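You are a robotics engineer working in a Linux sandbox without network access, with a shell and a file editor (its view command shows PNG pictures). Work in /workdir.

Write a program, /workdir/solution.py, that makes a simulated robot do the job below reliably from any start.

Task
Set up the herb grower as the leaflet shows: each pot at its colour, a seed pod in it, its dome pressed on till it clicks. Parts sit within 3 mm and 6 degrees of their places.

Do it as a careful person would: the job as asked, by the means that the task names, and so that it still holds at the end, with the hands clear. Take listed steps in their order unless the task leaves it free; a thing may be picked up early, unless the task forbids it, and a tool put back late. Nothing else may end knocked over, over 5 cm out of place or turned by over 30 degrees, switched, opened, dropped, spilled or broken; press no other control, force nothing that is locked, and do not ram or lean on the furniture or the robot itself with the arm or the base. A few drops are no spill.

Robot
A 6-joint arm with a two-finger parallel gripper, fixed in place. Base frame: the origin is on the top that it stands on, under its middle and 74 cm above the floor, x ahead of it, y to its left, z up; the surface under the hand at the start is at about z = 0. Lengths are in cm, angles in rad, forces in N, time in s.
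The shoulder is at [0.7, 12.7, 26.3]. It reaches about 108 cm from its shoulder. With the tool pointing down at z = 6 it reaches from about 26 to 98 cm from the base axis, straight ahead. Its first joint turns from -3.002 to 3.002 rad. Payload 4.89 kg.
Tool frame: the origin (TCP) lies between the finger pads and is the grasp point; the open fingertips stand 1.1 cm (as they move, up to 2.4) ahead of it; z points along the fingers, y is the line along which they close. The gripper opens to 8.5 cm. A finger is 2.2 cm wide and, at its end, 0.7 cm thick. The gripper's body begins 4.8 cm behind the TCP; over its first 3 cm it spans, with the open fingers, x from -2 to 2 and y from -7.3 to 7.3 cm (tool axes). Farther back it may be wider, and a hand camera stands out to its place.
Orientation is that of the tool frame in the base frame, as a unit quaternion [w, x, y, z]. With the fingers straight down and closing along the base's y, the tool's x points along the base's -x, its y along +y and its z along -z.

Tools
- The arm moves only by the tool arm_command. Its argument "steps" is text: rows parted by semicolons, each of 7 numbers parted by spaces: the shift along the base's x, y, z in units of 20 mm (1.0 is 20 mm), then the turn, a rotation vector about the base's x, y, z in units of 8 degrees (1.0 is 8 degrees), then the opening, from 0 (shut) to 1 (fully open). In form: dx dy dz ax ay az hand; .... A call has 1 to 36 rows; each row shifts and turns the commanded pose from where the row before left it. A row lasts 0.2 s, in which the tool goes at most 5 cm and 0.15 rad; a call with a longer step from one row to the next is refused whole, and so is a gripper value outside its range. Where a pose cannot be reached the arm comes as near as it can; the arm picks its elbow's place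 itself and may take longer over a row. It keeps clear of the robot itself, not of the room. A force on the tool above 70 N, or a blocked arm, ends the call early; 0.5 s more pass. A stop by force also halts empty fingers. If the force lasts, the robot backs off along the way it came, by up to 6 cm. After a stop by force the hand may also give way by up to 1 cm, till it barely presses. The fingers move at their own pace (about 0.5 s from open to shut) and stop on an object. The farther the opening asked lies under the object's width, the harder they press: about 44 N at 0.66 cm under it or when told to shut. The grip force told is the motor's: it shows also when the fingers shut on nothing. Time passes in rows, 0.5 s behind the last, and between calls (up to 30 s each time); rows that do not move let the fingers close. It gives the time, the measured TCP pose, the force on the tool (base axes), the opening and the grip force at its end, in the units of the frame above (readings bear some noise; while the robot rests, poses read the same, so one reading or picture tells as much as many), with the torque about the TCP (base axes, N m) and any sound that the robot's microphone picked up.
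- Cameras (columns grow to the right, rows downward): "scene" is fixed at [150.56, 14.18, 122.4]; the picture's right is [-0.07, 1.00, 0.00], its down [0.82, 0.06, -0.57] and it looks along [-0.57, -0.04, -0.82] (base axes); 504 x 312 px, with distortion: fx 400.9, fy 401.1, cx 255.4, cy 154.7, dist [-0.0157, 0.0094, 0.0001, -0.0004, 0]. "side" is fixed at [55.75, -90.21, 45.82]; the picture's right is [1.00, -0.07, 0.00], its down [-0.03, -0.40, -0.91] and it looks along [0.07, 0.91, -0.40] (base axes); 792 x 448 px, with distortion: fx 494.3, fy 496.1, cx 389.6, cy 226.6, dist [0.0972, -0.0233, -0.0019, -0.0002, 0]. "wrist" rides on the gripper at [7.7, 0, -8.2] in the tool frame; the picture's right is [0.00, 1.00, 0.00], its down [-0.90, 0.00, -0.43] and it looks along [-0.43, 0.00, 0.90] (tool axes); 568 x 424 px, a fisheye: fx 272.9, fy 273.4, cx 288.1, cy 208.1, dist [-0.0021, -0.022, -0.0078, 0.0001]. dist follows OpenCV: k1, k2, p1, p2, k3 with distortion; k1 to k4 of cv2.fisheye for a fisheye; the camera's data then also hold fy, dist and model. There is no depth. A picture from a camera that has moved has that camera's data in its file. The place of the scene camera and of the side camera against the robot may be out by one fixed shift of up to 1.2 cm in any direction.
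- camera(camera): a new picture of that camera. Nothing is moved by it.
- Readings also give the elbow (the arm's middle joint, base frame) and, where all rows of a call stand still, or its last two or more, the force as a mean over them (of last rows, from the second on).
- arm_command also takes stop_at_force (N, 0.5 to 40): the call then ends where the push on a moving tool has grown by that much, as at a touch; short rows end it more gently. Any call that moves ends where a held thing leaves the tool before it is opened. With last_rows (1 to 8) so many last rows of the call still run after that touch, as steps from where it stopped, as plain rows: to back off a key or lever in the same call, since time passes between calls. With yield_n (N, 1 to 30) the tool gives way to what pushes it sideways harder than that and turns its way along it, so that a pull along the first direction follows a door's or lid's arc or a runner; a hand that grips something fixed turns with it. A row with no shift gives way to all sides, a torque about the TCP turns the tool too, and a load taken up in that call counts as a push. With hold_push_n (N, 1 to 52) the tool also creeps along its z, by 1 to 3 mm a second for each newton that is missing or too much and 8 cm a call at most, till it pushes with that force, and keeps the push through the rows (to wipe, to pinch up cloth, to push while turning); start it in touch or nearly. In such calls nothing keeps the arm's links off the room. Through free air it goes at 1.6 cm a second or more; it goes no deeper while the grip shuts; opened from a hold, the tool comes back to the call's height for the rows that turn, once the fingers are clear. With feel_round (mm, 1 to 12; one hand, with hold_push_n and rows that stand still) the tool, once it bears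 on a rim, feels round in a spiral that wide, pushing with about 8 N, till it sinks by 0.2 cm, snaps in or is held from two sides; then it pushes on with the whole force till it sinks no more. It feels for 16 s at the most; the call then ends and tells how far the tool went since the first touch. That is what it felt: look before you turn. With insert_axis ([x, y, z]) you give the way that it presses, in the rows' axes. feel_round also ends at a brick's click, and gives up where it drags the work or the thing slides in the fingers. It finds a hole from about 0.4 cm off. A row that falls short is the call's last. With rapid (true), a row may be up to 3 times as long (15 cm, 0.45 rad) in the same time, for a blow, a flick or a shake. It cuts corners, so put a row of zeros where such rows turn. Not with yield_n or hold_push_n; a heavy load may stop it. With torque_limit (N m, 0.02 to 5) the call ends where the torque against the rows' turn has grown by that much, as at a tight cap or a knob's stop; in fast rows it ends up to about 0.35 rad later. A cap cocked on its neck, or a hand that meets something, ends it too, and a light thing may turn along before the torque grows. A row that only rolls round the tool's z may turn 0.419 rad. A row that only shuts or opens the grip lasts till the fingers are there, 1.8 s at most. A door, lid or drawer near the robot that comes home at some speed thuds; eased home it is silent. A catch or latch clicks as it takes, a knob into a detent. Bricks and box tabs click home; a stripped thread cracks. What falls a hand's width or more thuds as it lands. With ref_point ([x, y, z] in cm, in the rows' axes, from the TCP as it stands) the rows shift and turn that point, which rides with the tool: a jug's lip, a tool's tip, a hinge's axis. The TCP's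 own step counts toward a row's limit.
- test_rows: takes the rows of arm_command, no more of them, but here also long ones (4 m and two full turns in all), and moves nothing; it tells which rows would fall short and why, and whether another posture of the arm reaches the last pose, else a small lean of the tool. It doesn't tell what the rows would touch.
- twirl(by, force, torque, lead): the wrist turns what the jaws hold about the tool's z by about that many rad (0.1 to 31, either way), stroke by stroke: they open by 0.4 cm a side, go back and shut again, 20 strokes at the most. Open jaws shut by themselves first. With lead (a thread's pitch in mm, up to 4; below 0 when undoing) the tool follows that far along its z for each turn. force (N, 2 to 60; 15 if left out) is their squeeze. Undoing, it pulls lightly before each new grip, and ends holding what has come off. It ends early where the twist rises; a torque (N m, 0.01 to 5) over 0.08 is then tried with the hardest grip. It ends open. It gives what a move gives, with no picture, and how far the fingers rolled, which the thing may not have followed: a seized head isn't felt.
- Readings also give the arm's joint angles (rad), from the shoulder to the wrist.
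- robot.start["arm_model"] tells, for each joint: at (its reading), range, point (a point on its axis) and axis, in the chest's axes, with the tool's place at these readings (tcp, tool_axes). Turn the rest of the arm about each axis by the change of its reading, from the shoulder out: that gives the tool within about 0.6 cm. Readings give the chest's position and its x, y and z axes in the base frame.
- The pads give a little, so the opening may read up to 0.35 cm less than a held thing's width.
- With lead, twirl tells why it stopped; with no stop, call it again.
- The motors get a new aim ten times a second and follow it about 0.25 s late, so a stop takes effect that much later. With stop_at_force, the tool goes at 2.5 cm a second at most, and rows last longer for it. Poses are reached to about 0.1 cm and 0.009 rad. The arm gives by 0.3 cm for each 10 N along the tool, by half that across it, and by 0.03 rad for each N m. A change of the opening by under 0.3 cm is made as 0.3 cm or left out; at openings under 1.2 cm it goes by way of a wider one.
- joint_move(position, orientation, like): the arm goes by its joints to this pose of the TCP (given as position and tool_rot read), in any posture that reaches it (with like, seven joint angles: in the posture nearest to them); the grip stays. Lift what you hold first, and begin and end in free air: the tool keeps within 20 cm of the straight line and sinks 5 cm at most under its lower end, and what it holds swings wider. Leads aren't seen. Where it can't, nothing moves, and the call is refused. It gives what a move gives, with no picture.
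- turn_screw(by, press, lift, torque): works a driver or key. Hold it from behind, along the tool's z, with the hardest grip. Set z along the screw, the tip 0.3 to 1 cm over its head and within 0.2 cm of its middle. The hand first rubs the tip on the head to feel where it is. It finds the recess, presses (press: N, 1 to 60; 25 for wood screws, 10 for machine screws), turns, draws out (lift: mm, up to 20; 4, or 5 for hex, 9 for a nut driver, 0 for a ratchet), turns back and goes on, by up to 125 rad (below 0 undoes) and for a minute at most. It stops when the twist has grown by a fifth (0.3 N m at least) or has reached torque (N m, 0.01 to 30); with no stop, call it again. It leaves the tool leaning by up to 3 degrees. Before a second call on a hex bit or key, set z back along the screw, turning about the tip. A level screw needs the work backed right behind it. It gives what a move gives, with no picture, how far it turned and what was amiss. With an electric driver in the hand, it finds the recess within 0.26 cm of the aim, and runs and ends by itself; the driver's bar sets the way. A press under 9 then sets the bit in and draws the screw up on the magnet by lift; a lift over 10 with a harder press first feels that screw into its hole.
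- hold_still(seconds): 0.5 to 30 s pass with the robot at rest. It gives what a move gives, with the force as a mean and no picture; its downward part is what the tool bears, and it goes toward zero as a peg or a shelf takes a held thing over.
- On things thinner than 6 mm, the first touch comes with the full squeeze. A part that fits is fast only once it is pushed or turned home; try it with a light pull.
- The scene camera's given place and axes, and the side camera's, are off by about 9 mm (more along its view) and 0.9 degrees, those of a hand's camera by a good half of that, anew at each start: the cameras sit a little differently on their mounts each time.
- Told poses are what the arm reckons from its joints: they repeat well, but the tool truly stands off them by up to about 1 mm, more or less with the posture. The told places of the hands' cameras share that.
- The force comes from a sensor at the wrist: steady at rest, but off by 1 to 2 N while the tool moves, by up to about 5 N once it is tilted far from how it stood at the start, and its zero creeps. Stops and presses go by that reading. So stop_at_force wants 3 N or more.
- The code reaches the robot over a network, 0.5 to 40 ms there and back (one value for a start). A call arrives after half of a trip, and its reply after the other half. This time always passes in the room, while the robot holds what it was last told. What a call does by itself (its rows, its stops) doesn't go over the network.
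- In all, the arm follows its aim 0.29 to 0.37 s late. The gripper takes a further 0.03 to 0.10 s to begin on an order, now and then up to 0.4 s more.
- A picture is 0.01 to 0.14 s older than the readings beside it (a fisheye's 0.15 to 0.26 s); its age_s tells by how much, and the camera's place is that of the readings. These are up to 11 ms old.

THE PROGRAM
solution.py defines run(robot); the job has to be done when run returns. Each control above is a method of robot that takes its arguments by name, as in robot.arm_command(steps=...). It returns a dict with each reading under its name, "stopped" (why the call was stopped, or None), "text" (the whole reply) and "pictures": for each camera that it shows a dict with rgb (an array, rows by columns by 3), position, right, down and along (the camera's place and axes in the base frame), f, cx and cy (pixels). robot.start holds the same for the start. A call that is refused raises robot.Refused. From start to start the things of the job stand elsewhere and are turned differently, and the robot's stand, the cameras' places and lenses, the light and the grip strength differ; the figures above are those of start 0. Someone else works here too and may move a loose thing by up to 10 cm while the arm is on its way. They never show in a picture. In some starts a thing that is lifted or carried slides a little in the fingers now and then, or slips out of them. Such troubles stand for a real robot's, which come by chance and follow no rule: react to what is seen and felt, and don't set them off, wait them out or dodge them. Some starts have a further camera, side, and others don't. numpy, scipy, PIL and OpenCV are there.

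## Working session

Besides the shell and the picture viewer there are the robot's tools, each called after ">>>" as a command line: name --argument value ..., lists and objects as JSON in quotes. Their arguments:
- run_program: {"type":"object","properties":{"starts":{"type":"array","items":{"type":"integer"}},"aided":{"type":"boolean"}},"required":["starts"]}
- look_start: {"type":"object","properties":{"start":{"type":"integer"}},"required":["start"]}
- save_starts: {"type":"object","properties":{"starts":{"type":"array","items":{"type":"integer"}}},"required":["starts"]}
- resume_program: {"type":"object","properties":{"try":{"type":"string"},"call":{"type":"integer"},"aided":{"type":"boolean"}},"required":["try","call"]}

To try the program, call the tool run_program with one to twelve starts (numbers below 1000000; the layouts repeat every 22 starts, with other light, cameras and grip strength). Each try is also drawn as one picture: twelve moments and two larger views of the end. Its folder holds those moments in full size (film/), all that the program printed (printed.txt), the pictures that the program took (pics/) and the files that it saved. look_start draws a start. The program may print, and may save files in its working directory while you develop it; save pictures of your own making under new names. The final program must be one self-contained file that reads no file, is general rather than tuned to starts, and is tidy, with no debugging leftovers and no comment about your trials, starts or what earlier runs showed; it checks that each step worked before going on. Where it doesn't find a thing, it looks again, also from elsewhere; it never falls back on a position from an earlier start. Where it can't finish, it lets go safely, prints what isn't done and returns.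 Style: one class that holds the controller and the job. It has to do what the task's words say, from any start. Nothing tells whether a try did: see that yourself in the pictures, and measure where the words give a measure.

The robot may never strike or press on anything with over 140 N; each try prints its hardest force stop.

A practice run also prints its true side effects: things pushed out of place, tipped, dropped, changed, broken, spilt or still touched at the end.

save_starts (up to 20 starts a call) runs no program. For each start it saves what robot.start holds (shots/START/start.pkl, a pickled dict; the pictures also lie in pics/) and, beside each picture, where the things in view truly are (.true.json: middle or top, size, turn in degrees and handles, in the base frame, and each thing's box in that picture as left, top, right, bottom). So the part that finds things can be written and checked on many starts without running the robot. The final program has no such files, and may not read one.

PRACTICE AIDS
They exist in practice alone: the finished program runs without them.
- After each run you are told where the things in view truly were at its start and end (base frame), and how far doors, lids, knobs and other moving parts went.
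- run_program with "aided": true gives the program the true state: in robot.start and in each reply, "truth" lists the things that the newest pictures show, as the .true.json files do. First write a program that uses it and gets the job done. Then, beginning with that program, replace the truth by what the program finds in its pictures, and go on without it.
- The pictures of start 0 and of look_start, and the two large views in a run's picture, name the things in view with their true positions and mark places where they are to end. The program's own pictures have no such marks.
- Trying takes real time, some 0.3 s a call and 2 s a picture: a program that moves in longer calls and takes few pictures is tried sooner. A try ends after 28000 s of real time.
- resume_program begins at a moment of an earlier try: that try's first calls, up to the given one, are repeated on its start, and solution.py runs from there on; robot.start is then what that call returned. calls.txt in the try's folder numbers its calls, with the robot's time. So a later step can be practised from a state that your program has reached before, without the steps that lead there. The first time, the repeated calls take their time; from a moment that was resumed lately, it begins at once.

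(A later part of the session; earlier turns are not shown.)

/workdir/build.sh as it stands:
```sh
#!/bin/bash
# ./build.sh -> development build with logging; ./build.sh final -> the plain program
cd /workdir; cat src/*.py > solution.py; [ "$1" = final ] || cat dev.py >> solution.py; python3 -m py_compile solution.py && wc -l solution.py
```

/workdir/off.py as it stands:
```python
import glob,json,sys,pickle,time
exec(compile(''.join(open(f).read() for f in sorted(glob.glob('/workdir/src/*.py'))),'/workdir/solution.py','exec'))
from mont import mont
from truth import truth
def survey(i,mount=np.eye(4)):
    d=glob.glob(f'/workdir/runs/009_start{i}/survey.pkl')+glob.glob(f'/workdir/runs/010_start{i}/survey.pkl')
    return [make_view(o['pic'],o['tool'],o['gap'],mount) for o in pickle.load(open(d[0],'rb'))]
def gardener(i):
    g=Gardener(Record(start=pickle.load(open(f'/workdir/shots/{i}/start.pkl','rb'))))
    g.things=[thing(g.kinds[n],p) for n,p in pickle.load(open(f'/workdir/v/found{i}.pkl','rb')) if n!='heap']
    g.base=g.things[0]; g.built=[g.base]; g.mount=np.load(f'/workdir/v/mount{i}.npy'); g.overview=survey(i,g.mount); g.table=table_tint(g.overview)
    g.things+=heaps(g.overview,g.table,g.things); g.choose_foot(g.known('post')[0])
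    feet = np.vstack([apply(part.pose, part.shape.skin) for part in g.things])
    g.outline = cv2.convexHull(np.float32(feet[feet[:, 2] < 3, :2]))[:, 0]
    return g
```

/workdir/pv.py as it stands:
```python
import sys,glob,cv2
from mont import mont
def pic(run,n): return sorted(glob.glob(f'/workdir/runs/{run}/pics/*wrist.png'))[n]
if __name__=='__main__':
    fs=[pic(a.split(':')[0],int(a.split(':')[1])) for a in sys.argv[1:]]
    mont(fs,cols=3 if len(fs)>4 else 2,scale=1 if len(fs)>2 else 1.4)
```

```bash
cd /workdir && cat src/g_job.py dev.py; ls runs/017_start217/pics
```

```text
    # ------------------------------------------------------------ choosing how to hold a part

    def ways(self, part, frame, tool_on_part, openings, rolls=(0,)):
        """Each tool pose that holds a part at this pose and can come and go freely, with its cost."""
        if part.shape.round and abs(frame[2, 2]) < 0.9:
            frame = pose(frame[:3, 3], axes(frame[:3, 2], Z))
        floor = min(MAT_TOP, lowest(part.shape, frame))
        ways = []
        for twin in part.kind.twins:
            for roll in rolls:
                tool = frame @ twin @ pose(rotation=turn(Z * roll)) @ tool_on_part
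                if tool[2, 2] > -0.25 or abs(tool[2, 1]) > 0.35 + abs(roll):
                    continue
                path = [tool, backed(tool, 2), backed(tool, 7), shifted(tool, 3 * Z)]
                room = self.clearance(path, hand_balls(max(openings)), [part], floor)
                if room > 0.03:
                    room = min(room, self.clearance([tool], hand_balls(min(openings)), [part], floor))
                if room > 0.03:
                    failures = sum(np.all(np.array(distance(tool, other)) < (2, 0.4)) for other in self.shunned)
                    cost = self.strain(tool) + 3 * abs(roll) + 2 * abs(tool[2, 1]) - min(room, 1.2) + 2 * failures
                    ways.append(Record(cost=cost, tool=tool, frame=frame @ twin, twin=twin))
        return ways

    def ways_to_put(self, part, hold, tool_on_part, targets):
        """Each way to bring a part that is held so to any of the targets, the cheapest first."""
        found = []
        for target in targets:
            frame = shifted(target.pose, hold.drop * Z * (target.rim is not None))
            for way in self.ways(part, frame, tool_on_part, (hold.width, hold.width + LET_GO)):
                way.cost += target.cost
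                if target.rim is not None:
                    eye = shifted(way.tool, part.kind.depth * Z) @ self.camera_in_tool
                    way.cost += sum(hidden_by(other.shape, other.pose, target.rim[None] + 0.2 * Z, eye[:3, 3], 0)[0]
                                    for other in without(self.built, [part]))
                found.append(way)
        return sorted(found, key=lambda way: way.cost)

    def plan(self, part, frame, grips, targets):
        """The best way to take a part at this pose so that it can be brought to one of the targets, or None."""
        best = None
        for hold in grips:
            takes = self.ways(part, frame, hold.pose, (hold.width, hold.opening), hold.rolls)
            puts = takes and self.ways_to_put(part, hold, hold.pose, targets)
            if puts:
                take = min(takes, key=lambda way: way.cost)
                cost = hold.cost + take.cost + puts[0].cost
                if best is None or cost < best.cost:
                    best = Record(cost=cost, part=part, hold=hold, tool=take.tool)
        return best

    @staticmethod
    def seat_target(step):
        return Record(pose=step.support.pose @ step.place, rim=apply(step.support.pose, step.rim), cost=0.0)

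    def stopovers(self, part, step):
        """Poses on bare table in which a part can be laid down, and what it costs to fit it from there."""
        points, room = bare_spots(self.overview, self.table, self.outline, without(self.things, [part]))
        cells = np.argwhere(room > 2.5)[::7]
        remoteness = np.abs(np.linalg.norm((points[tuple(cells.T)] - self.shoulder)[:, :2], axis=1) - 65)
        targets = []
        for rest in part.kind.rests if len(cells) else ():
            for yaw in np.arange(8 if rest.period else 1) * np.pi / 4:
                frame = pose(rotation=turn(Z * yaw)) @ rest.pose
                frame = shifted(frame, -centre_of(part.kind.shape, frame) * (1, 1, 0))
                covered = cells[:, None] + np.round(apply(frame, part.kind.shape.skin)[:, :2] / CELL).astype(int)
                least = room[tuple(np.clip(covered, 0, np.array(room.shape) - 1).T)].min(0)
                merit = np.minimum(least, 3) - remoteness / 20
                best = merit.argmax()
                frame = shifted(frame, points[tuple(cells[best])])
                onward = least[best] > 0.7 and self.plan(part, frame, part.kind.grips, [self.seat_target(step)])
                if onward:
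                    targets.append(Record(pose=frame, rim=None, cost=onward.cost - merit[best]))
        return targets

    # ------------------------------------------------------------ taking a part and letting it go

    def holding(self):
        """Whether the part taken is still between the fingers."""
        return self.squeeze > 3 and self.gap < self.held.hold.width + 0.8

    def take(self, plan):
        """Take a part as planned, and tell whether it came along."""
        part, hold, tool = plan.part, plan.hold, plan.tool
        self.opening = hold.opening
        if not self.travel(backed(plan.tool, 7)):
            self.shunned.append(plan.tool)
            return False
        views = []
        for back, pace in ((3, 0.5), (0, 0.3)):
            views.append(self.picture())
            if not self.track(part, views):
                self.follow([backed(plan.tool, 7)], 1.5)
                self.lose(part)
                return False
            ways = self.ways(part, part.pose, hold.pose, (hold.width, hold.opening), hold.rolls)
            ways = [way.tool for way in ways if np.all(np.array(distance(way.tool, tool)) < (1.5, 0.35))]
            if not ways:
                return False
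            tool = min(ways, key=lambda way: distance(way, tool)[1])
            stopped = self.follow([backed(tool, back + 2.5), backed(tool, back)], (0.5, pace), stop_at_force=5)
            if distance(self.tool, backed(tool, back))[0] > 0.5:
                self.shunned.append(plan.tool)
                self.follow([backed(tool, 7)], 1.5)
                return False
        if stopped:
            self.follow([shifted(self.tool, 0.25 * Z)])
        part.in_hand = self.centred_in_hand(hold, inverse(self.tool) @ tool)
        self.set_fingers(hold.shut)
        self.held, part.shape, part.hold = part, part.kind.shape, hold
        if self.holding():
            self.follow([shifted(self.tool, max(3, part.kind.depth + 0.5) * Z)], 0.8)
        else:
            self.shunned.append(plan.tool)
        return self.holding()

    @staticmethod
    def centred_in_hand(hold, miss):
        """How a part sits in the hand that misses its grip by this much; the closing fingers centre it."""
        return pose(miss[:3, 3] * (1, 0, 1)) @ inverse(hold.pose)

    def let_go(self):
        """Open the fingers a little and draw them back from the part."""
        part, self.held = self.held, None
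        part.pose = self.tool @ part.in_hand
        self.set_fingers(max(part.hold.width, self.gap) + LET_GO)
        self.follow([backed(self.tool, 6)], 1.5)

    def lay_down(self, targets):
        """Set the held part down on the table at the best of these poses, and look how it lies."""
        part = self.held
        for way in self.ways_to_put(part, part.hold, inverse(part.in_hand), targets)[:4]:
            if self.holding() and self.travel(shifted(way.tool, 3 * Z)):
                self.follow([shifted(way.tool, 1.2 * Z), shifted(way.tool, -0.6 * Z)], (0.3, 0.12), stop_at_force=4)
                self.let_go()
                self.lose(part)
                return

    # ------------------------------------------------------------ fitting a part

    def insert(self, step):
        """Lower the held part into its seat, and tell whether it went in. Where it meets the rim, the hand has
        felt how high the part hangs; it looks again and tries a little aside."""
        part, depth, drop = self.held, self.held.kind.depth, self.held.hold.drop
        ways = self.ways_to_put(part, part.hold, inverse(part.in_hand), [self.seat_target(step)])
        if not ways:
            return False
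        twin, seat, aside = ways[0].twin, step.support.pose @ step.place, np.zeros(3)

        def goal(height):
            return shifted(seat @ twin @ inverse(part.in_hand), aside + height * Z)

        def look():
            view = self.picture()
            if not (self.holding() and self.track_base(view)):
                return None
            self.track_held(view)
            return self.track_seat(view, step)

        if not self.travel(goal(depth + 5)):
            self.shunned.append(ways[0].tool)
            return False
        seat = look()
        if seat is None:
            return False
        self.follow([goal(depth + 3)], 1.5)
        self.follow([goal(depth + 0.8)], 0.4, stop_at_force=4)
        for aside in PROBES:
            seat = look()
            if seat is None:
                return False
            self.hover(goal(depth + 0.6))
            self.clicked = False
            stopped = self.follow([goal(max(depth - 0.8, -0.5))], 0.12, stop_at_force=4)
            if not stopped or self.tool[2, 3] < goal(depth - 0.45)[2, 3]:
                path = [goal(drop)] if drop else [goal(min(0.4, depth - 0.8)), goal(-0.6)]
                self.follow(path, (0.25, 0.12)[:len(path)], stop_at_force=12)
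            height = self.tool[2, 3] - goal(0)[2, 3]
            self.note("height", height, aside)
            if not self.holding():
                return False
            if height < drop + max(0.4, (depth - drop) / 3):
                return True
            if height > depth - 0.45:
                part.in_hand = inverse(self.tool) @ shifted(self.tool @ part.in_hand, (depth - height) * Z)
            self.follow([shifted(self.tool, (goal(depth + 0.6)[2, 3] - self.tool[2, 3]) * Z)], 0.5)
        return False

    def seated(self, part, step):
        """Look whether a part that was let go sits in its seat, from elsewhere too if that is in doubt."""
        seat, others = step.support.pose @ step.place, without(self.things, [part])
        views = [self.picture()]
        for more in (part.kind.name == "post", True):
            if more:
                views += self.look_at(centre_of(part.shape, seat), (0.9, -0.9, 0, 1.6, -1.6), 0.6, 26, count=2)
            match = best_fit(part.shape, [(shifted(seat, rise * Z), 0.12 * bool(rise)) for rise in (0, 0.6, 1.2)], views,
                             (0.15, 0.15, 0.05, 0.03, 0.03, 0.02), (3.1, 2, 1.3, 0.9), others)
            self.note("seated", match, seat)
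            part.pose = match.pose
            if match.score > 0.3 and distance(match.pose, seat)[0] < 0.4 and angle_between(match.pose[:3, 2], Z) < 0.1:
                part.pose = fit(part.shape, seat, views, (0.07, 0.07, 0.005, *[0.01 if part.kind.name == "post" else 0.001] * 2, 0.01),
                                (2, 1.3, 0.9), others).pose
                return True
        if match.score <= 0.3:
            self.lose(part)
        return False

    def press(self, dome):
        """Press on a dome with the closed fingertips, harder and harder, and tell whether it clicked."""
        top = apply(dome.pose, DOME_HEIGHT * Z) + (fingertip(0) + 0.7) * Z
        tools = [pose(top, axes(-Z, heading(angle))) for angle in np.arange(12) * np.pi / 6]
        tools = [tool for tool in tools if self.clearance([tool], hand_balls(0), [dome]) > 0.5]
        self.opening = 0.0
        if not tools or not self.travel(shifted(min(tools, key=lambda tool: distance(tool, self.tool)[1] + self.strain(tool)), 3 * Z)):
            return False
        self.hover(pose(top, self.tool[:3, :3]))
        for force in (20, 30, 40):
            if not self.clicked:
                self.follow([shifted(self.tool, -2.5 * Z)], 0.15, stop_at_force=force)
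        if not self.clicked:
            self.follow([self.tool] * 10, hold_push_n=52)
        self.follow([shifted(self.tool, 4 * Z)], 1.5)
        return self.clicked

    def fetch(self, step):
        """Get a part for this step into the hand, laying it down elsewhere first where that is needed to fit it."""
        loose = without(self.known(step.name), self.built)
        if not loose:
            self.search(step.name)
            if not without(self.known(step.name), self.built):
                raise RuntimeError(f"no {step.name} was found")
            return False
        plans = [self.plan(part, part.pose, part.kind.grips, [self.seat_target(step)]) for part in loose]
        if any(plans):
            return self.take(min(filter(None, plans), key=lambda plan: plan.cost))
        for part in loose:
            targets = self.stopovers(part, step)
            plan = self.plan(part, part.pose, part.kind.grips + part.kind.moving_grips, targets)
            if plan:
                if self.take(plan):
                    self.lay_down(targets)
                return False
        self.lose(loose[0])
        return False

    def free_hand(self, step):
        """Lay down what the hand still holds; look for what it has lost."""
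        part = self.held
        if part and self.holding():
            self.follow([self.raised(self.tool, self.carried(), 14)], 1.5)
            self.lay_down(self.stopovers(part, step))
        if self.held and not self.holding():
            self.let_go()
            self.lose(part)

    def install(self, name, support, place):
        """Fit a part of this kind at a place on its support, and return it."""
        item = self.kinds[name]
        rim = np.array(place) + (LAMP_CAP + (item.depth,) if name == "lamp" else item.depth * Z)
        step = Record(name=name, support=support, place=pose(place), rim=rim, extent=20 if name == "deck" else 8)
        for _ in range(TRIES):
            if self.held or self.fetch(step):
                part = self.held
                fitted = self.insert(step)
                if not fitted and self.holding():
                    self.find_base()
                    fitted = self.insert(step)
                if fitted:
                    self.let_go()
                    if self.seated(part, step) and (name != "dome" or self.clicked or self.press(part)):
                        self.built.append(part)
                        return part
            self.free_hand(step)
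        raise RuntimeError(f"the {name} could not be fitted")

    # ------------------------------------------------------------ the job

    def work(self):
        self.take_stock()
        colours = self.read_labels()
        deck = self.install("deck", self.base, (0, -1.5, 6.2))
        self.install("gauge", deck, (*GAUGE_HOLE, 0.8 - 4.95))
        pots = [self.install(name, deck, (*hole, 0.8 - 3.58)) for name, hole in zip(colours, DECK_HOLES)]
        for pot in pots:
            self.install("pod", pot, (0, 0, 0.38))
        for pot in pots:
            self.install("dome", pot, (0, 0, 3.9))
        post = self.install("post", self.base, (*SOCKET, 7 - SOCKET_DEPTH))
        self.install("lamp", post, (-LAMP_CAP[0], -LAMP_CAP[1], POST_LENGTH - CAP_DEPTH))
        self.follow([self.raised(self.tool, self.carried(), 36)])

    def note(self, *words):
        pass


def run(robot):
    Gardener(robot).work()


# ================================================================ development logging (not part of the final program)
import functools, pickle, time, traceback, os
_log = open('log.txt', 'w')
_state = dict(pic=0, call=0, t=0, truth=[])
def _f(x):
    if isinstance(x, np.ndarray):
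        if x.shape == (4, 4):
            return '<%.2f %.2f %.2f tilt%.1f yaw%.1f>' % (*x[:3, 3], np.degrees(angle_between(x[:3, 2], Z)), np.degrees(bearing(x[:3, 0])))
        return '[' + ' '.join('%.2f' % v for v in x.ravel()[:8]) + ']'
    if isinstance(x, (float, np.floating)): return '%.2f' % x
    if isinstance(x, Record):
        d = vars(x)
        if 'kind' in d: return x.kind.name + _f(x.pose)
        if 'rgb' in d: return 'pic%s' % d.get('n')
        if 'score' in d: return 'fit%.2f%s' % (x.score, _f(x.pose))
        if 'hold' in d and 'tool' in d: return 'plan(%s c%.2f lean%.0f %s)' % (_f(x.part), x.cost, np.degrees(x.hold.lean), _f(x.tool))
        if 'name' in d: return x.name
        return 'R'
    if isinstance(x, (list, tuple)): return '(' + ','.join(_f(v) for v in x[:4]) + (',..%d' % len(x) if len(x) > 4 else '') + ')'
    return str(x)
def _w(*a):
    _log.write('%6.1f c%d ' % (_state['t'], _state['call']) + ' '.join(_f(x) for x in a) + '\n'); _log.flush()
class _Proxy:
    def __init__(self, robot): self.r = robot; self.start = robot.start; self.Refused = robot.Refused
    def __getattr__(self, name):
        def call(**k):
            _state['call'] += 1
            o = getattr(self.r, name)(**k)
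            _state['t'] = o.get('time', _state['t'])
            if name == 'camera':
                _state['pic'] += 1; _state['truth'] = o.get('truth') or []
            elif name == 'test_rows': _w('    test', o['text'][:200].replace('\n', '|'))
            elif name != 'hold_still':
                known = ('time', 'position', 'tool_rot', 'ft_force', 'wrist_torque', 'finger_gap', 'gripper_force', 'joint angles', 'elbow', 'chest', 'truth', 'joints allow', 'mean force')
                extra = [l for l in o['text'].split('\n') if not l.startswith(known)]
                _w('    .', k.get('steps', '').count(';') + 1, {a: b for a, b in k.items() if a != 'steps'} or '', np.array(o['position']), 'F', np.array(o['ft_force']), 'gap', o['finger_gap'], o['gripper_force'], '|'.join(extra)[:300])
            return o
        return call
def _truth(part):
    key = {'base': 'herb', 'deck': 'bamboo', 'gauge': 'water', 'lamp': 'grow l', 'post': 'lamp post', 'pod': 'peat', 'dome': 'seedling'}.get(part.kind.name, part.kind.name.split()[0] + ' ')
    c = centre_of(part.kind.shape, part.pose)
    ts = [t for t in _state['truth'] if t['name'].startswith(key)]
    if not ts: return ''
    t = min(ts, key=lambda t: np.linalg.norm(c - t['centre']))
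    return 'TRUE%s y%s t%s err%s' % (t['centre'], t['yaw'], t['tilt'], _f(c - t['centre']))
def _wrap(name, before=False):
    inner = getattr(Gardener, name, None)
    if inner is None: return
    def outer(self, *a, **k):
        if before: _w('>>', name, *a)
        r = inner(self, *a, **k)
        extra = _truth(a[0]) if name in ('track', 'seated') else _truth(self.held) + ' in_hand' + _f(self.held.in_hand) if name == 'track_held' and self.held else ''
        _w('  ', name, *(() if before else a[:2]), '->', r, extra)
        return r
    setattr(Gardener, name, outer)
for _n in ('take', 'install', 'search', 'press', 'insert', 'lay_down', 'find_base', 'lose', 'let_go'): _wrap(_n, True)
for _n in ('add', 'track', 'track_held', 'track_seat', 'track_base', 'seated', 'read_labels', 'travel'): _wrap(_n)
_picture = Gardener.picture
_shots = []
def _pic(self):
    v = _picture(self); v.n = _state['pic']
    _shots.append(dict(n=v.n, told=v.told, tool=v.tool, gap=v.gap, focal=v.focal, centre=v.centre, dist=v.dist, mount=self.mount, truth=_state['truth'], call=_state['call'],
                       things=[(t.kind.name, t.pose) for t in self.things], held=self.held and (self.held.kind.name, self.held.in_hand)))
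    pickle.dump(_shots, open('shots.pkl', 'wb'))
    return v
Gardener.picture = _pic
Gardener.note = lambda self, *a: _w('  note', *a)
_install = Gardener.install
_saved = []
_RESUME = None
def _inst(self, name, support, place):
    k = len(_saved)
    if _RESUME and k < _RESUME['k']:
        _saved.append(None); return self.built[k + 1]
    _saved.append(dict(k=k, name=name, call=_state['call'], mount=self.mount, table=self.table, outline=self.outline, opening=self.opening,
                       things=[(t.kind.name, t.pose, t.shape is not t.kind.shape) for t in self.things],
                       built=[[t is b for t in self.things].index(True) for b in self.built]))
    pickle.dump(_saved, open('steps.pkl', 'wb'))
    return _install(self, name, support, place)
Gardener.install = _inst
_run = run
def run(robot):
    try: _run(_Proxy(robot))
    except Exception: _w(traceback.format_exc()); print(traceback.format_exc()[-400:])
603_wrist.json
603_wrist.png
612_wrist.json
612_wrist.png
615_wrist.json
615_wrist.png
618_wrist.json
618_wrist.png
621_wrist.json
621_wrist.png
623_wrist.json
623_wrist.png
626_wrist.json
626_wrist.png
```

View /workdir/runs/017_start217/pics/626_wrist.png

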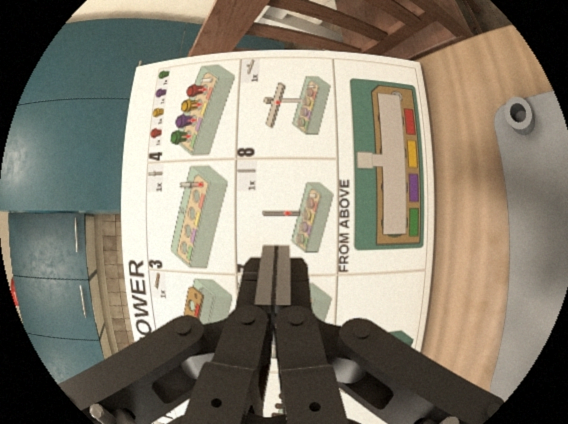

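```bash
cd /workdir; cat dg.sh lg.sh res.py
```

```text
#!/bin/bash
# dg.sh run... : one-line digest per run
for r in "$@"; do echo "== $r $(tail -1 runs/$r/log.txt | cut -c1-14)"; awk '
/>> install/{n=$5; printf " | %s:", substr(n,1,4)}
/note height/{printf " h%s", $5}
/>> lose/{printf " LOSE"} />> lay_down/{printf " LAY"} />> find_base/{printf " FB"} />> press/{printf " P"} />> search/{printf " S"}
/take -> False/{printf " take!"} /track_base.*False/{printf " base!"} /seated .*-> False/{printf " seat!"} /travel.*-> False/{printf " trav!"}
/heard/{match($0,/heard: [a-z, ]*/); printf " (%s)", substr($0,RSTART+7,RLENGTH-7)}
/stopped/&&!/changed by as much/{printf " STOP@%s",$2}
/Error/{printf " %s",$0}
END{print ""}' runs/$r/log.txt; done
#!/bin/bash
# lg.sh run from-regex count [nth] [width]: compact log
sed -E "s/\|?joints allow a turn[^]]*\]\|?//; s/mean force: [^]]*\]//; s/the force on the tool changed by as much as was asked.*/FORCE/; s/'stop_at_force'/saf/; s/^ *[0-9.]+ //; s/stops so far[^|]*\|?//; s/  +/ /g" runs/$1/log.txt | grep -v "travel.*True\|track_base.*True\|install ->\|take -> True\|insert -> True\|let_go\|>> insert" | awk -v p="$2" -v s="${4:-1}" '$0~p{k++} k>=s' | head -${3:-40} | cut -c1-${5:-170}
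"""res.py RUN K : solution.py that resumes RUN at its K-th install (0 deck,1 gauge,2-5 pots,6-9 pods,10-13 domes,14 post,15 lamp)"""
import sys,pickle,base64,glob,zlib,numpy as np,cv2
run,k=sys.argv[1],int(sys.argv[2]); n=int(run.split('start')[1])
S=pickle.load(open(f'runs/{run}/steps.pkl','rb'))[k]
st=pickle.load(open(f'shots/{n%22}/start.pkl','rb')); st={a:v for a,v in st.items() if a not in('truth','text')}
w=dict(st['pictures']['wrist']); w['rgb']=None; st['pictures']={'wrist':w}
shots=pickle.load(open(f'runs/{run}/shots.pkl','rb'))[:13]; files=sorted(glob.glob(f'runs/{run}/pics/*wrist.png'))
pics=[(dict(position=s['told'][:3,3],right=s['told'][:3,0],down=s['told'][:3,1],along=s['told'][:3,2],f=s['focal'][0],fy=s['focal'][1],cx=s['centre'][0],cy=s['centre'][1],dist=s['dist']),cv2.imencode('.jpg',cv2.imread(files[s['n']]),[1,60])[1].tobytes(),s['tool'],s['gap']) for s in shots[:10]]
blob=base64.b64encode(zlib.compress(pickle.dumps((st,S,pics)))).decode()
open('solution.py','w').write(''.join(open(f).read() for f in sorted(glob.glob('src/*.py')))+open('dev.py').read()+f'''
def run(robot):
    global _RESUME
    import base64,zlib
    st,S,pics=pickle.loads(zlib.decompress(base64.b64decode("{blob}"))); _RESUME=S
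    p=_Proxy(robot); now=p.start; p.start=st
    g=Gardener(p); g.read(now if 'position' in now else p.hold_still(seconds=0.5)); g.opening=S['opening']; g.mount,g.table,g.outline=S['mount'],S['table'],S['outline']
    g.overview=[make_view(dict(d,rgb=cv2.imdecode(np.frombuffer(j,np.uint8),1)[...,::-1]),t,gap,g.mount) for d,j,t,gap in pics]
    T=[None if n=='heap' else thing(g.kinds[n],P,g.kinds[n].rests[0].shape if r else None) for n,P,r in S['things']]
    g.built=[T[j] for j in S['built']]; g.base=g.built[0]; g.things=[t for t in T if t]; g.things+=heaps(g.overview,g.table,g.things)
    g.take_stock=lambda:None; g.read_labels=lambda:['green pot','purple pot','yellow pot','red pot']
    try: g.work()
    except Exception: _w(traceback.format_exc()); print(traceback.format_exc()[-400:])
''')
print('resume',run,'at call',S['call'],S['name'])
```

```bash
cd /workdir && ls runs/016_start217 runs/016_start217/film; ./dg.sh 016_start202 016_start217 016_start221 016_start230 | cut -c1-900; cat runs/016_start217/printed.txt | head -20
```

```text
runs/016_start217:
calls.txt
film
film.png
log.txt
pics
printed.txt
shots.pkl
solution.py
steps.pkl

runs/016_start217/film:
00_0s.png
01_26s.png
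02_107s.png
03_140s.png
04_174s.png
05_217s.png
06_303s.png
07_378s.png
08_474s.png
09_589s.png
10_810s.png
11_944s.png
== 016_start202  933.3 c543   
 | deck: h0.48 h0.01 | gaug: h0.00 | gree: h-0.00 | purp: h-0.12 | yell: h-0.16 | red: h-0.18 | pod: h1.32 | pod: h1.29 | pod: LOSE S take! h1.19 | pod: h2.19 | dome: h0.03 P (snap) | dome: h0.09 P (snap) | dome: h0.10 P (snap) | dome: h0.11 P (snap) | post: LAY LOSE S h-0.03 | lamp: h-0.06 seat! h-0.01
== 016_start217  944.0 c552   
 | deck: h0.01 | gaug: h0.00 | gree: h-0.09 | purp: h-0.10 | yell: h-0.10 | red: h-0.11 | pod: h1.16 | pod: LOSE S take! h1.30 | pod: h1.26 | pod: STOP@c280 take! LOSE S LAY LOSE S h2.23 | dome: h0.11 P (snap) | dome: h0.99 h0.00 P (snap) | dome: h0.06 P (snap) | dome: h0.06 P (snap) | post: LAY LOSE S h3.52 h0.72 | lamp: h0.02
== 016_start221 
 | deck: h0.04 | gaug: h-0.08 | gree: h-0.12 | purp: h-0.10 | yell: h-0.10 | red: STOP@c181 h-0.16 | pod: h1.25 | pod: h1.26 | pod: h1.31 | pod: LAY LOSE S h2.16 | dome: h0.07 P (snap) | dome: h1.23 h1.29 h0.12 P (snap) | dome: h0.04 P (snap) | dome: h0.07 P (snap) | post: LAY LOSE S h3.61 h3.44 h3.46 h-0.43 | lamp: h2.24 h2.28 h2.27 h2.29 base! FB base! LAY LOSE S base! FB base! LAY LOSE S base! FB base! LAY LOSE S base! FB base! LAY LOSE S base! FB base! LAY LOSE S base! FB base! LAY LOSE S base! FB base! LAY LOSE S base! FB base! LAY LOSE S     raise RuntimeError(f"the {name} could not be fitted") RuntimeError: the lamp could not be fitted
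== 016_start230 1477.5 c922   
 | deck: h0.76 h0.02 | gaug: h-0.07 | gree: h-0.12 | purp: h-0.08 | yell: h-0.07 | red: h-0.06 | pod: h1.33 | pod: h1.25 | pod: h1.18 | pod: h1.28 | dome: h0.10 P (snap) | dome: h0.14 P (snap) | dome: h0.10 P (snap) | dome: h0.09 P (snap) | post: LAY LOSE S h2.51 h2.49 h2.48 h2.46 h2.48 h2.48 h2.49 h2.50 h2.45 h2.48 h2.45 h2.45 h2.45 h2.45 h2.45 h2.42 h2.42 h2.41 h2.40 h2.39 h2.40 h2.36 h2.37 h2.38 FB h2.56 h2.56 h2.55 h2.81 h2.80 h2.80 h2.82 h2.81 h2.77 h2.79 h2.79 h2.78 h2.81 h2.79 h2.79 h2.79 h2.79 h2.80 h2.76 h2.78 h2.77 h2.77 h2.76 h2.74 LAY LOSE S h0.20 | lamp: h0.03
```

View /workdir/runs/016_start217/film.png

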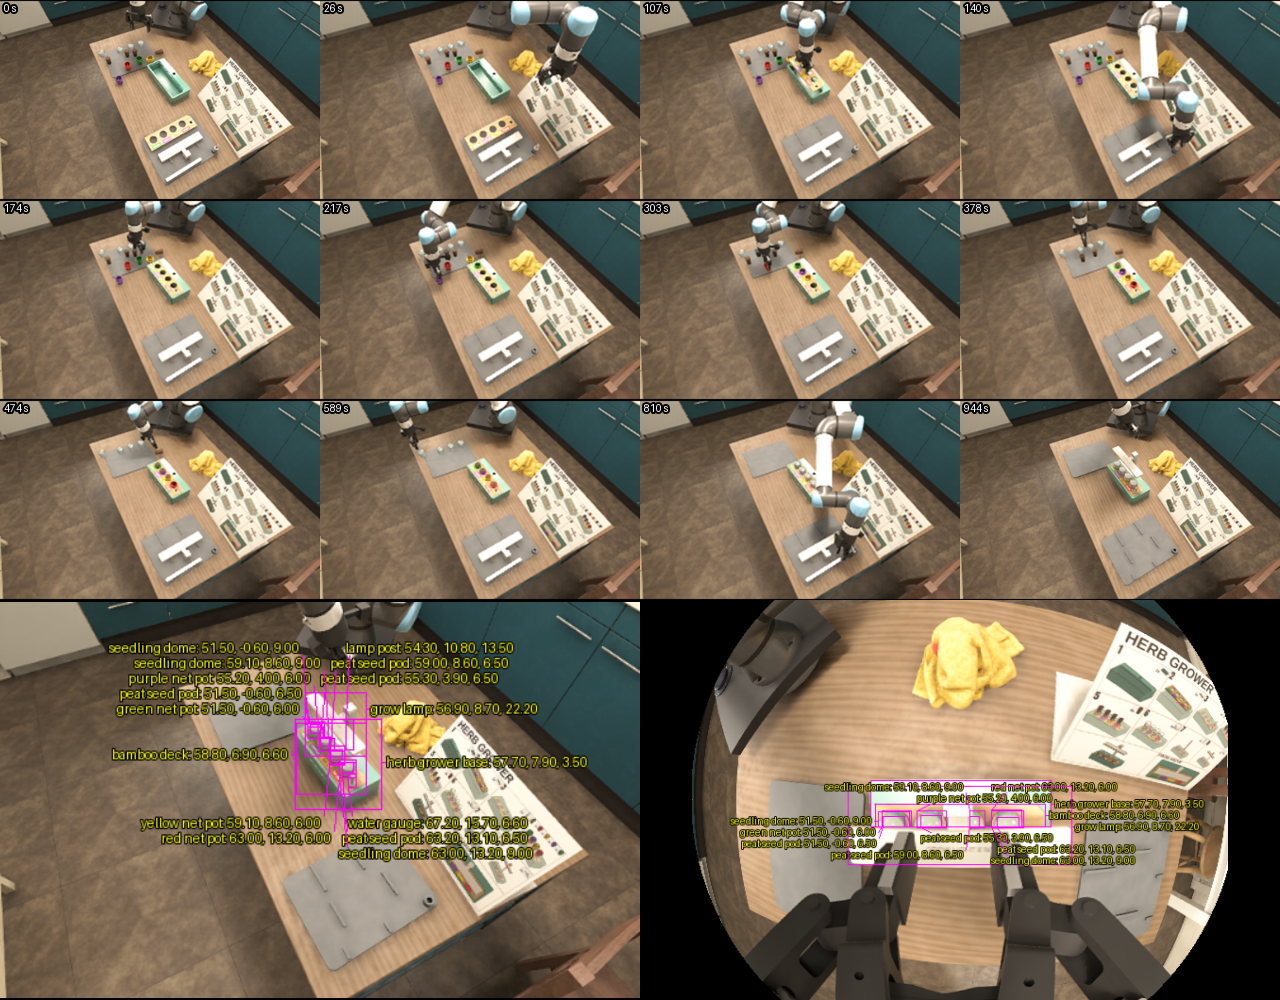

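```bash
cd /workdir && cat t10.py; echo -----; cat t21.py; echo -----; cat par.sh; nproc; ls runs
```

```text
from ov import *
KEY={'base': 'herb', 'deck': 'bamboo', 'gauge': 'water', 'lamp': 'grow l', 'post': 'lamp post', 'pod': 'peat', 'dome': 'seedling'}
def truth(name,P,T):
    key=KEY.get(name,name.split()[0]+' '); c=centre_of(K[name].shape,P)
    ts=[t for t in T if t['name'].startswith(key)]
    if not ts: return None
    t=min(ts,key=lambda t:np.linalg.norm(c-t['centre']))
    return t if np.linalg.norm(c-t['centre'])<2.5 else None
def cases(runs):
    for run in runs:
        S=load(run); prev=None
        for n in sorted(S):
            s=S[n]
            if s['held']:
                if prev is None or prev[0]!=s['held'][0]: first=s['held'][1]; k=0
                prev=s['held']; k+=1
                yield run,n,s,first,k
            else: prev=None
if __name__=='__main__':
  for run,n,s,first,k in cases(sys.argv[1:]):
    if k>2: continue
    name=s['held'][0]; P=s['tool']@first; t=truth(name,P,s['truth'])
    if t and k==2:
        v=view(run,s); e=centre_of(K[name].shape,P)-t['centre']
        print(run[4:],n,name[:6].ljust(6),'prior err tool',np.round(e@s['tool'][:3,:3],2),'tilt',t['tilt'],round(np.degrees(angle_between(P[:3,2],Z)),1),'lean',round(np.degrees(angle_between(s['tool'][:3,2],-Z))),'score %.2f'%agreement(K[name].shape,P,[v]), 'gap',s['gap'])
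-----
from t10 import *
for run,n,s,first,k in cases(sys.argv[1:]):
    if k>2: continue
    name=s['held'][0]; P=s['tool']@first; t=truth(name,P,s['truth'])
    if t:
        e=(centre_of(K[name].shape,P)-t['centre'])+(.12*Z if name=='dome' else 0); dt=np.degrees(angle_between(P[:3,2],Z))-t['tilt']
        if abs(e[2])>.25 or np.abs(e).max()>.35 or abs(dt)>3: print(run[4:],n,k,name,np.round(e,2),t['tilt'],round(dt,1))
-----
#!/bin/bash
# par.sh script.py a b c ... : split the arguments over two processes
export OMP_NUM_THREADS=1 OPENBLAS_NUM_THREADS=1; s=$1; shift; a=(); b=(); k=0
for x in "$@"; do if ((k++ % 2)); then b+=($x); else a+=($x); fi; done
python3 $s "${a[@]}" > v/o1.txt 2>&1 & python3 $s "${b[@]}" > v/o2.txt 2>&1; wait; cat v/o1.txt v/o2.txt | sed 's/np.float64//g;s/np.float32//g'
2
003_start2
004_start2
005_start2
006_start2
007_start2
008_start0
009_start0
009_start1
009_start10
009_start2
009_start3
009_start4
009_start5
009_start6
009_start7
009_start8
009_start9
010_start11
010_start12
010_start13
010_start14
010_start15
010_start16
010_start17
010_start18
010_start19
010_start20
010_start21
011_start14
011_start2
011_start3
011_start8
012_start2
013_start2
014_start0
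014_start19
014_start2
014_start7
015_start102
015_start104
015_start107
015_start113
015_start119
015_start131
016_start202
016_start217
016_start221
016_start230
017_start217
```

```bash
cd /workdir && ./lg.sh 016_start221 '>> install lamp' 32 1 230; echo; ./lg.sh 016_start230 '>> install post' 75 1 230 | grep -n "held\|height" | head -12
```

```text
c515 >> install lamp post<47.75 2.48 3.57 tilt0.2 yaw-41.4> (-0.00,-3.10,17.00)
c515 >> take plan(lamp<89.22 8.24 1.59 tilt3.4 yaw-49.2> c-1.43 lean0 <91.45 10.42 4.85 tilt176.6 yaw-139.2>)
c516 . 17 [91.19 10.75 11.87] F [0.30 0.10 -0.20] gap 4.76 0.10 
c518 track lamp<89.19 8.36 1.60 tilt3.5 yaw-49.2> (pic106) -> True TRUE[89.2, 8.4, 3.4] y-49.0 t3 err[-0.03 0.08 -0.00]
c519 . 9 {saf: 5} [91.35 10.71 7.79] F [0.40 0.10 0.20] gap 4.76 0.00 
c521 track lamp<89.20 8.36 1.62 tilt3.5 yaw-49.2> (pic106,pic107) -> True TRUE[89.2, 8.4, 3.4] y-49.0 t3 err[-0.03 0.08 0.01]
c522 . 10 {saf: 5} [91.34 10.58 4.89] F [0.70 -0.10 0.10] gap 4.76 0.10 
c523 . 2 [91.33 10.58 4.92] F [-0.20 0.20 1.30] gap 2.79 44.70 
c524 . 5 [91.37 10.59 8.33] F [0.40 0.10 -1.60] gap 2.79 42.80 
c525 . 17 [47.62 2.43 31.89] F [0.60 -0.20 -1.10] gap 2.79 43.30 
c527 note held fit0.35<45.68 0.24 28.60 tilt0.6 yaw-41.8> <45.62 0.14 28.60 tilt0.3 yaw-41.8>
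c527 track_held pic108 -> None TRUE[45.8, 0.3, 28.2] y-42.0 t0 err[-0.10 -0.02 2.20] in_hand<2.95 0.03 3.29 tilt179.6 yaw-90.0>
c527 track_seat pic108 lamp -> <45.65 0.06 20.56 tilt0.2 yaw-41.4> 
c528 . 2 [47.65 2.24 29.92] F [0.60 0.00 -1.40] gap 2.79 43.20 
c529 . 6 {saf: 4} [47.68 2.26 27.62] F [0.60 -0.10 -0.70] gap 2.79 42.60 
c531 note held fit0.41<45.68 0.05 24.35 tilt1.2 yaw-41.3> <45.71 0.05 24.35 tilt0.2 yaw-41.3>
c531 track_held pic109 -> None TRUE[45.8, 0.1, 23.9] y-41.0 t1 err[-0.11 -0.03 2.25] in_hand<2.96 0.05 3.29 tilt178.5 yaw-90.1>
c531 track_seat pic109 lamp -> <45.64 0.07 20.56 tilt0.2 yaw-41.4> 
c532 . 4 [47.71 2.32 27.35] F [0.50 0.10 -1.30] gap 2.79 43.40 
c533 . 4 [47.64 2.33 27.33] F [0.50 -0.20 -1.20] gap 2.79 42.10 
c534 . 4 [47.73 2.22 27.42] F [0.70 0.10 -1.00] gap 2.79 43.70 
c535 . 13 {saf: 4} [47.71 2.36 26.05] F [0.30 0.10 -0.30] gap 2.79 43.00 
c536 . 17 {saf: 12} [47.81 2.40 26.02] F [0.50 0.00 1.50] gap 2.79 42.10 stopped in row 4: FORCE
c536 note height 2.24 [0.00 0.00 0.00]
c537 . 3 [47.71 2.41 27.38] F [0.10 0.10 -1.30] gap 2.79 42.80 
c539 note held fit0.40<45.66 0.17 24.15 tilt0.4 yaw-41.3> <45.67 0.16 24.15 tilt0.3 yaw-41.4>
c539 track_held pic110 -> None TRUE[45.7, 0.2, 23.7] y-41.0 t1 err[-0.01 0.00 2.25] in_hand<2.96 0.06 3.29 tilt178.3 yaw-90.2>
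c539 track_seat pic110 lamp -> <45.66 0.07 20.56 tilt0.2 yaw-41.3> 
c540 . 4 [47.73 2.33 27.31] F [0.80 0.10 -0.70] gap 2.79 42.20 
c541 . 4 [47.73 2.37 27.38] F [0.50 0.10 -1.10] gap 2.79 42.80 
c542 . 4 [47.74 2.29 27.37] F [0.50 0.00 -1.00] gap 2.79 42.80 
c543 . 12 {saf: 4} [47.75 2.23 26.05] F [0.60 0.20 2.20] gap 2.79 42.80 

33:c457 note held fit0.46<49.06 9.02 12.03 tilt0.3 yaw-45.5> <49.02 8.97 12.03 tilt0.1 yaw-45.5>
34:c457 track_held pic92 -> None TRUE[49.0, 9.0, 21.7] y44.0 t0 err[0.02 0.04 0.33] in_hand<7.03 0.06 9.62 tilt135.1 yaw-179.9>
38:c461 note held fit0.68<49.85 8.33 6.63 tilt5.5 yaw-44.4> <49.11 9.04 7.82 tilt0.4 yaw-44.4>
39:c461 track_held pic93 -> None TRUE[49.1, 9.0, 17.5] y45.0 t0 err[0.12 0.05 -0.91] in_hand<7.13 0.08 11.18 tilt140.8 yaw-179.9>
46:c466 note height 2.51 [0.00 0.00 0.00]
48:c469 note held fit0.65<49.11 9.06 7.59 tilt0.2 yaw-45.0> <49.14 9.06 7.59 tilt0.2 yaw-45.0>
49:c469 track_held pic94 -> None TRUE[49.1, 8.9, 18.5] y45.0 t6 err[0.04 0.13 -0.91] in_hand<7.15 0.07 11.18 tilt140.7 yaw-179.9>
56:c474 note height 2.49 [0.00 0.00 0.00]
58:c477 note held fit0.61<49.04 8.95 7.58 tilt0.3 yaw-44.5> <49.07 8.96 7.58 tilt0.3 yaw-44.5>
59:c477 track_held pic95 -> None TRUE[49.0, 8.9, 18.6] y45.0 t6 err[0.08 0.08 -1.02] in_hand<7.15 0.04 11.17 tilt140.6 yaw-180.0>
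66:c482 note height 2.48 [0.00 0.00 0.00]
68:c485 note held fit0.62<49.06 8.93 7.63 tilt0.2 yaw-44.8> <49.08 8.93 7.63 tilt0.2 yaw-44.8>
```

```bash
cd /workdir && cat ov.py | head -30; ./build.sh; python3 t21.py 014_start{0,19,2,7} 015_start{102,104,107,113,119,131} 016_start{202,217,221,230} 2>&1 | head -50
```

```text
"""overlay helper on logged runs"""
from off import *
import numpy as np, cv2
from pv import pic
K=kit()
def load(run): return {s['n']:s for s in pickle.load(open(f'/workdir/runs/{run}/shots.pkl','rb'))}
def view(run,s):
    rgb=cv2.imread(pic(run,s['n']))[...,::-1]; T=s['told']
    v=make_view(dict(rgb=rgb,position=T[:3,3],right=T[:3,0],down=T[:3,1],along=T[:3,2],f=s['focal'][0],fy=s['focal'][1],cx=s['centre'][0],cy=s['centre'][1],dist=s['dist']),s['tool'],s['gap'],s['mount']); v.n=s['n']; return v
def draw(v,items,box=None,k=3):
    im=cv2.resize(v.rgb[...,::-1],None,fx=k,fy=k,interpolation=cv2.INTER_CUBIC)
    for shape,P,c in items:
        e=visible_edges(v,shape,P)
        for p in pixels(v,apply(P,e[:,:3])): cv2.circle(im,(int((p[0]+.5)*k),int((p[1]+.5)*k)),1,c,-1)
    if box: im=im[box[1]*k:box[3]*k,box[0]*k:box[2]*k]
    return im
def save(ims,cols=3,f='/workdir/v/a.png'):
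    h=max(i.shape[0] for i in ims); w=max(i.shape[1] for i in ims); rows=-(-len(ims)//cols); o=np.zeros((rows*h,min(cols,len(ims))*w,3),np.uint8)
    for j,i in enumerate(ims): o[j//cols*h:j//cols*h+i.shape[0],j%cols*w:j%cols*w+i.shape[1]]=i
    cv2.imwrite(f,o)
if __name__=='__main__':
    ims=[]
    for a in sys.argv[1:]:
        run,n=a.split(':'); S=load(run); s=S[int(n)]; v=view(run,s); nx=S.get(int(n)+1,s)
        items=[(K[m].shape,P,(0,255,0)) for m,P in nx['things'] if m in('deck','base')]
        h=nx['held'] or s['held']
        if h: items.append((K[h[0]].shape,s['tool']@h[1],(0,0,255)))
        ims.append(draw(v,items,(200,120,380,360)))
    save(ims)
1546 solution.py
start0 84 1 dome [ 0.07  0.07 -0.17] 4 -3.9
start0 85 2 dome [ 0.17  0.11 -0.07] 3 4.6
start19 41 1 yellow pot [0.07 0.01 0.12] 4 -3.8
start19 69 1 pod [0.19 0.14 0.31] 1 -0.9
start19 70 2 pod [0.24 0.14 0.29] 2 -1.4
start19 74 1 dome [0.11 0.01 0.22] 12 -11.7
start19 75 2 dome [ 0.15 -0.02  0.19] 16 -10.9
start7 21 1 gauge [ 0.35 -0.05 -0.36] 2 -1.7
start7 22 2 gauge [ 0.34  0.02 -0.33] 3 -2.3
start7 83 1 dome [ 0.2  -0.02  0.02] 4 -3.7
start7 84 2 dome [0.18 0.02 0.  ] 3 3.0
start104 101 1 post [ 0.52 -0.34 -0.33] 2 -1.9
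start104 102 2 post [ 0.   -0.03 -0.76] 59 1.5
start104 109 1 post [-0.28 -0.44 -0.25] 1 -0.7
start104 110 2 post [ 0.11  0.04 -0.56] 52 1.5
start107 69 1 dome [-0.09  0.06  0.31] 13 -12.6
start107 70 2 dome [-0.06  0.09  0.3 ] 14 -13.6
start113 105 1 post [-1.17 -0.1  -0.91] 51 1.9
start113 106 2 post [-0.8  -0.87 -0.9 ] 51 2.5
start119 92 1 post [-0.12 -0.01  0.37] 93 -3.2
start221 98 1 post [-0.01  0.04  0.26] 1 -0.7
start221 99 2 post [ 0.03 -0.    0.28] 1 -0.8
start221 108 1 lamp [-0.15 -0.12  2.2 ] 0 0.3
start221 109 2 lamp [-0.11 -0.1   2.25] 1 -0.7
start230 92 1 post [-0.   -0.02  0.33] 0 0.1
start230 93 2 post [ 0.05 -0.    0.32] 0 0.5
```

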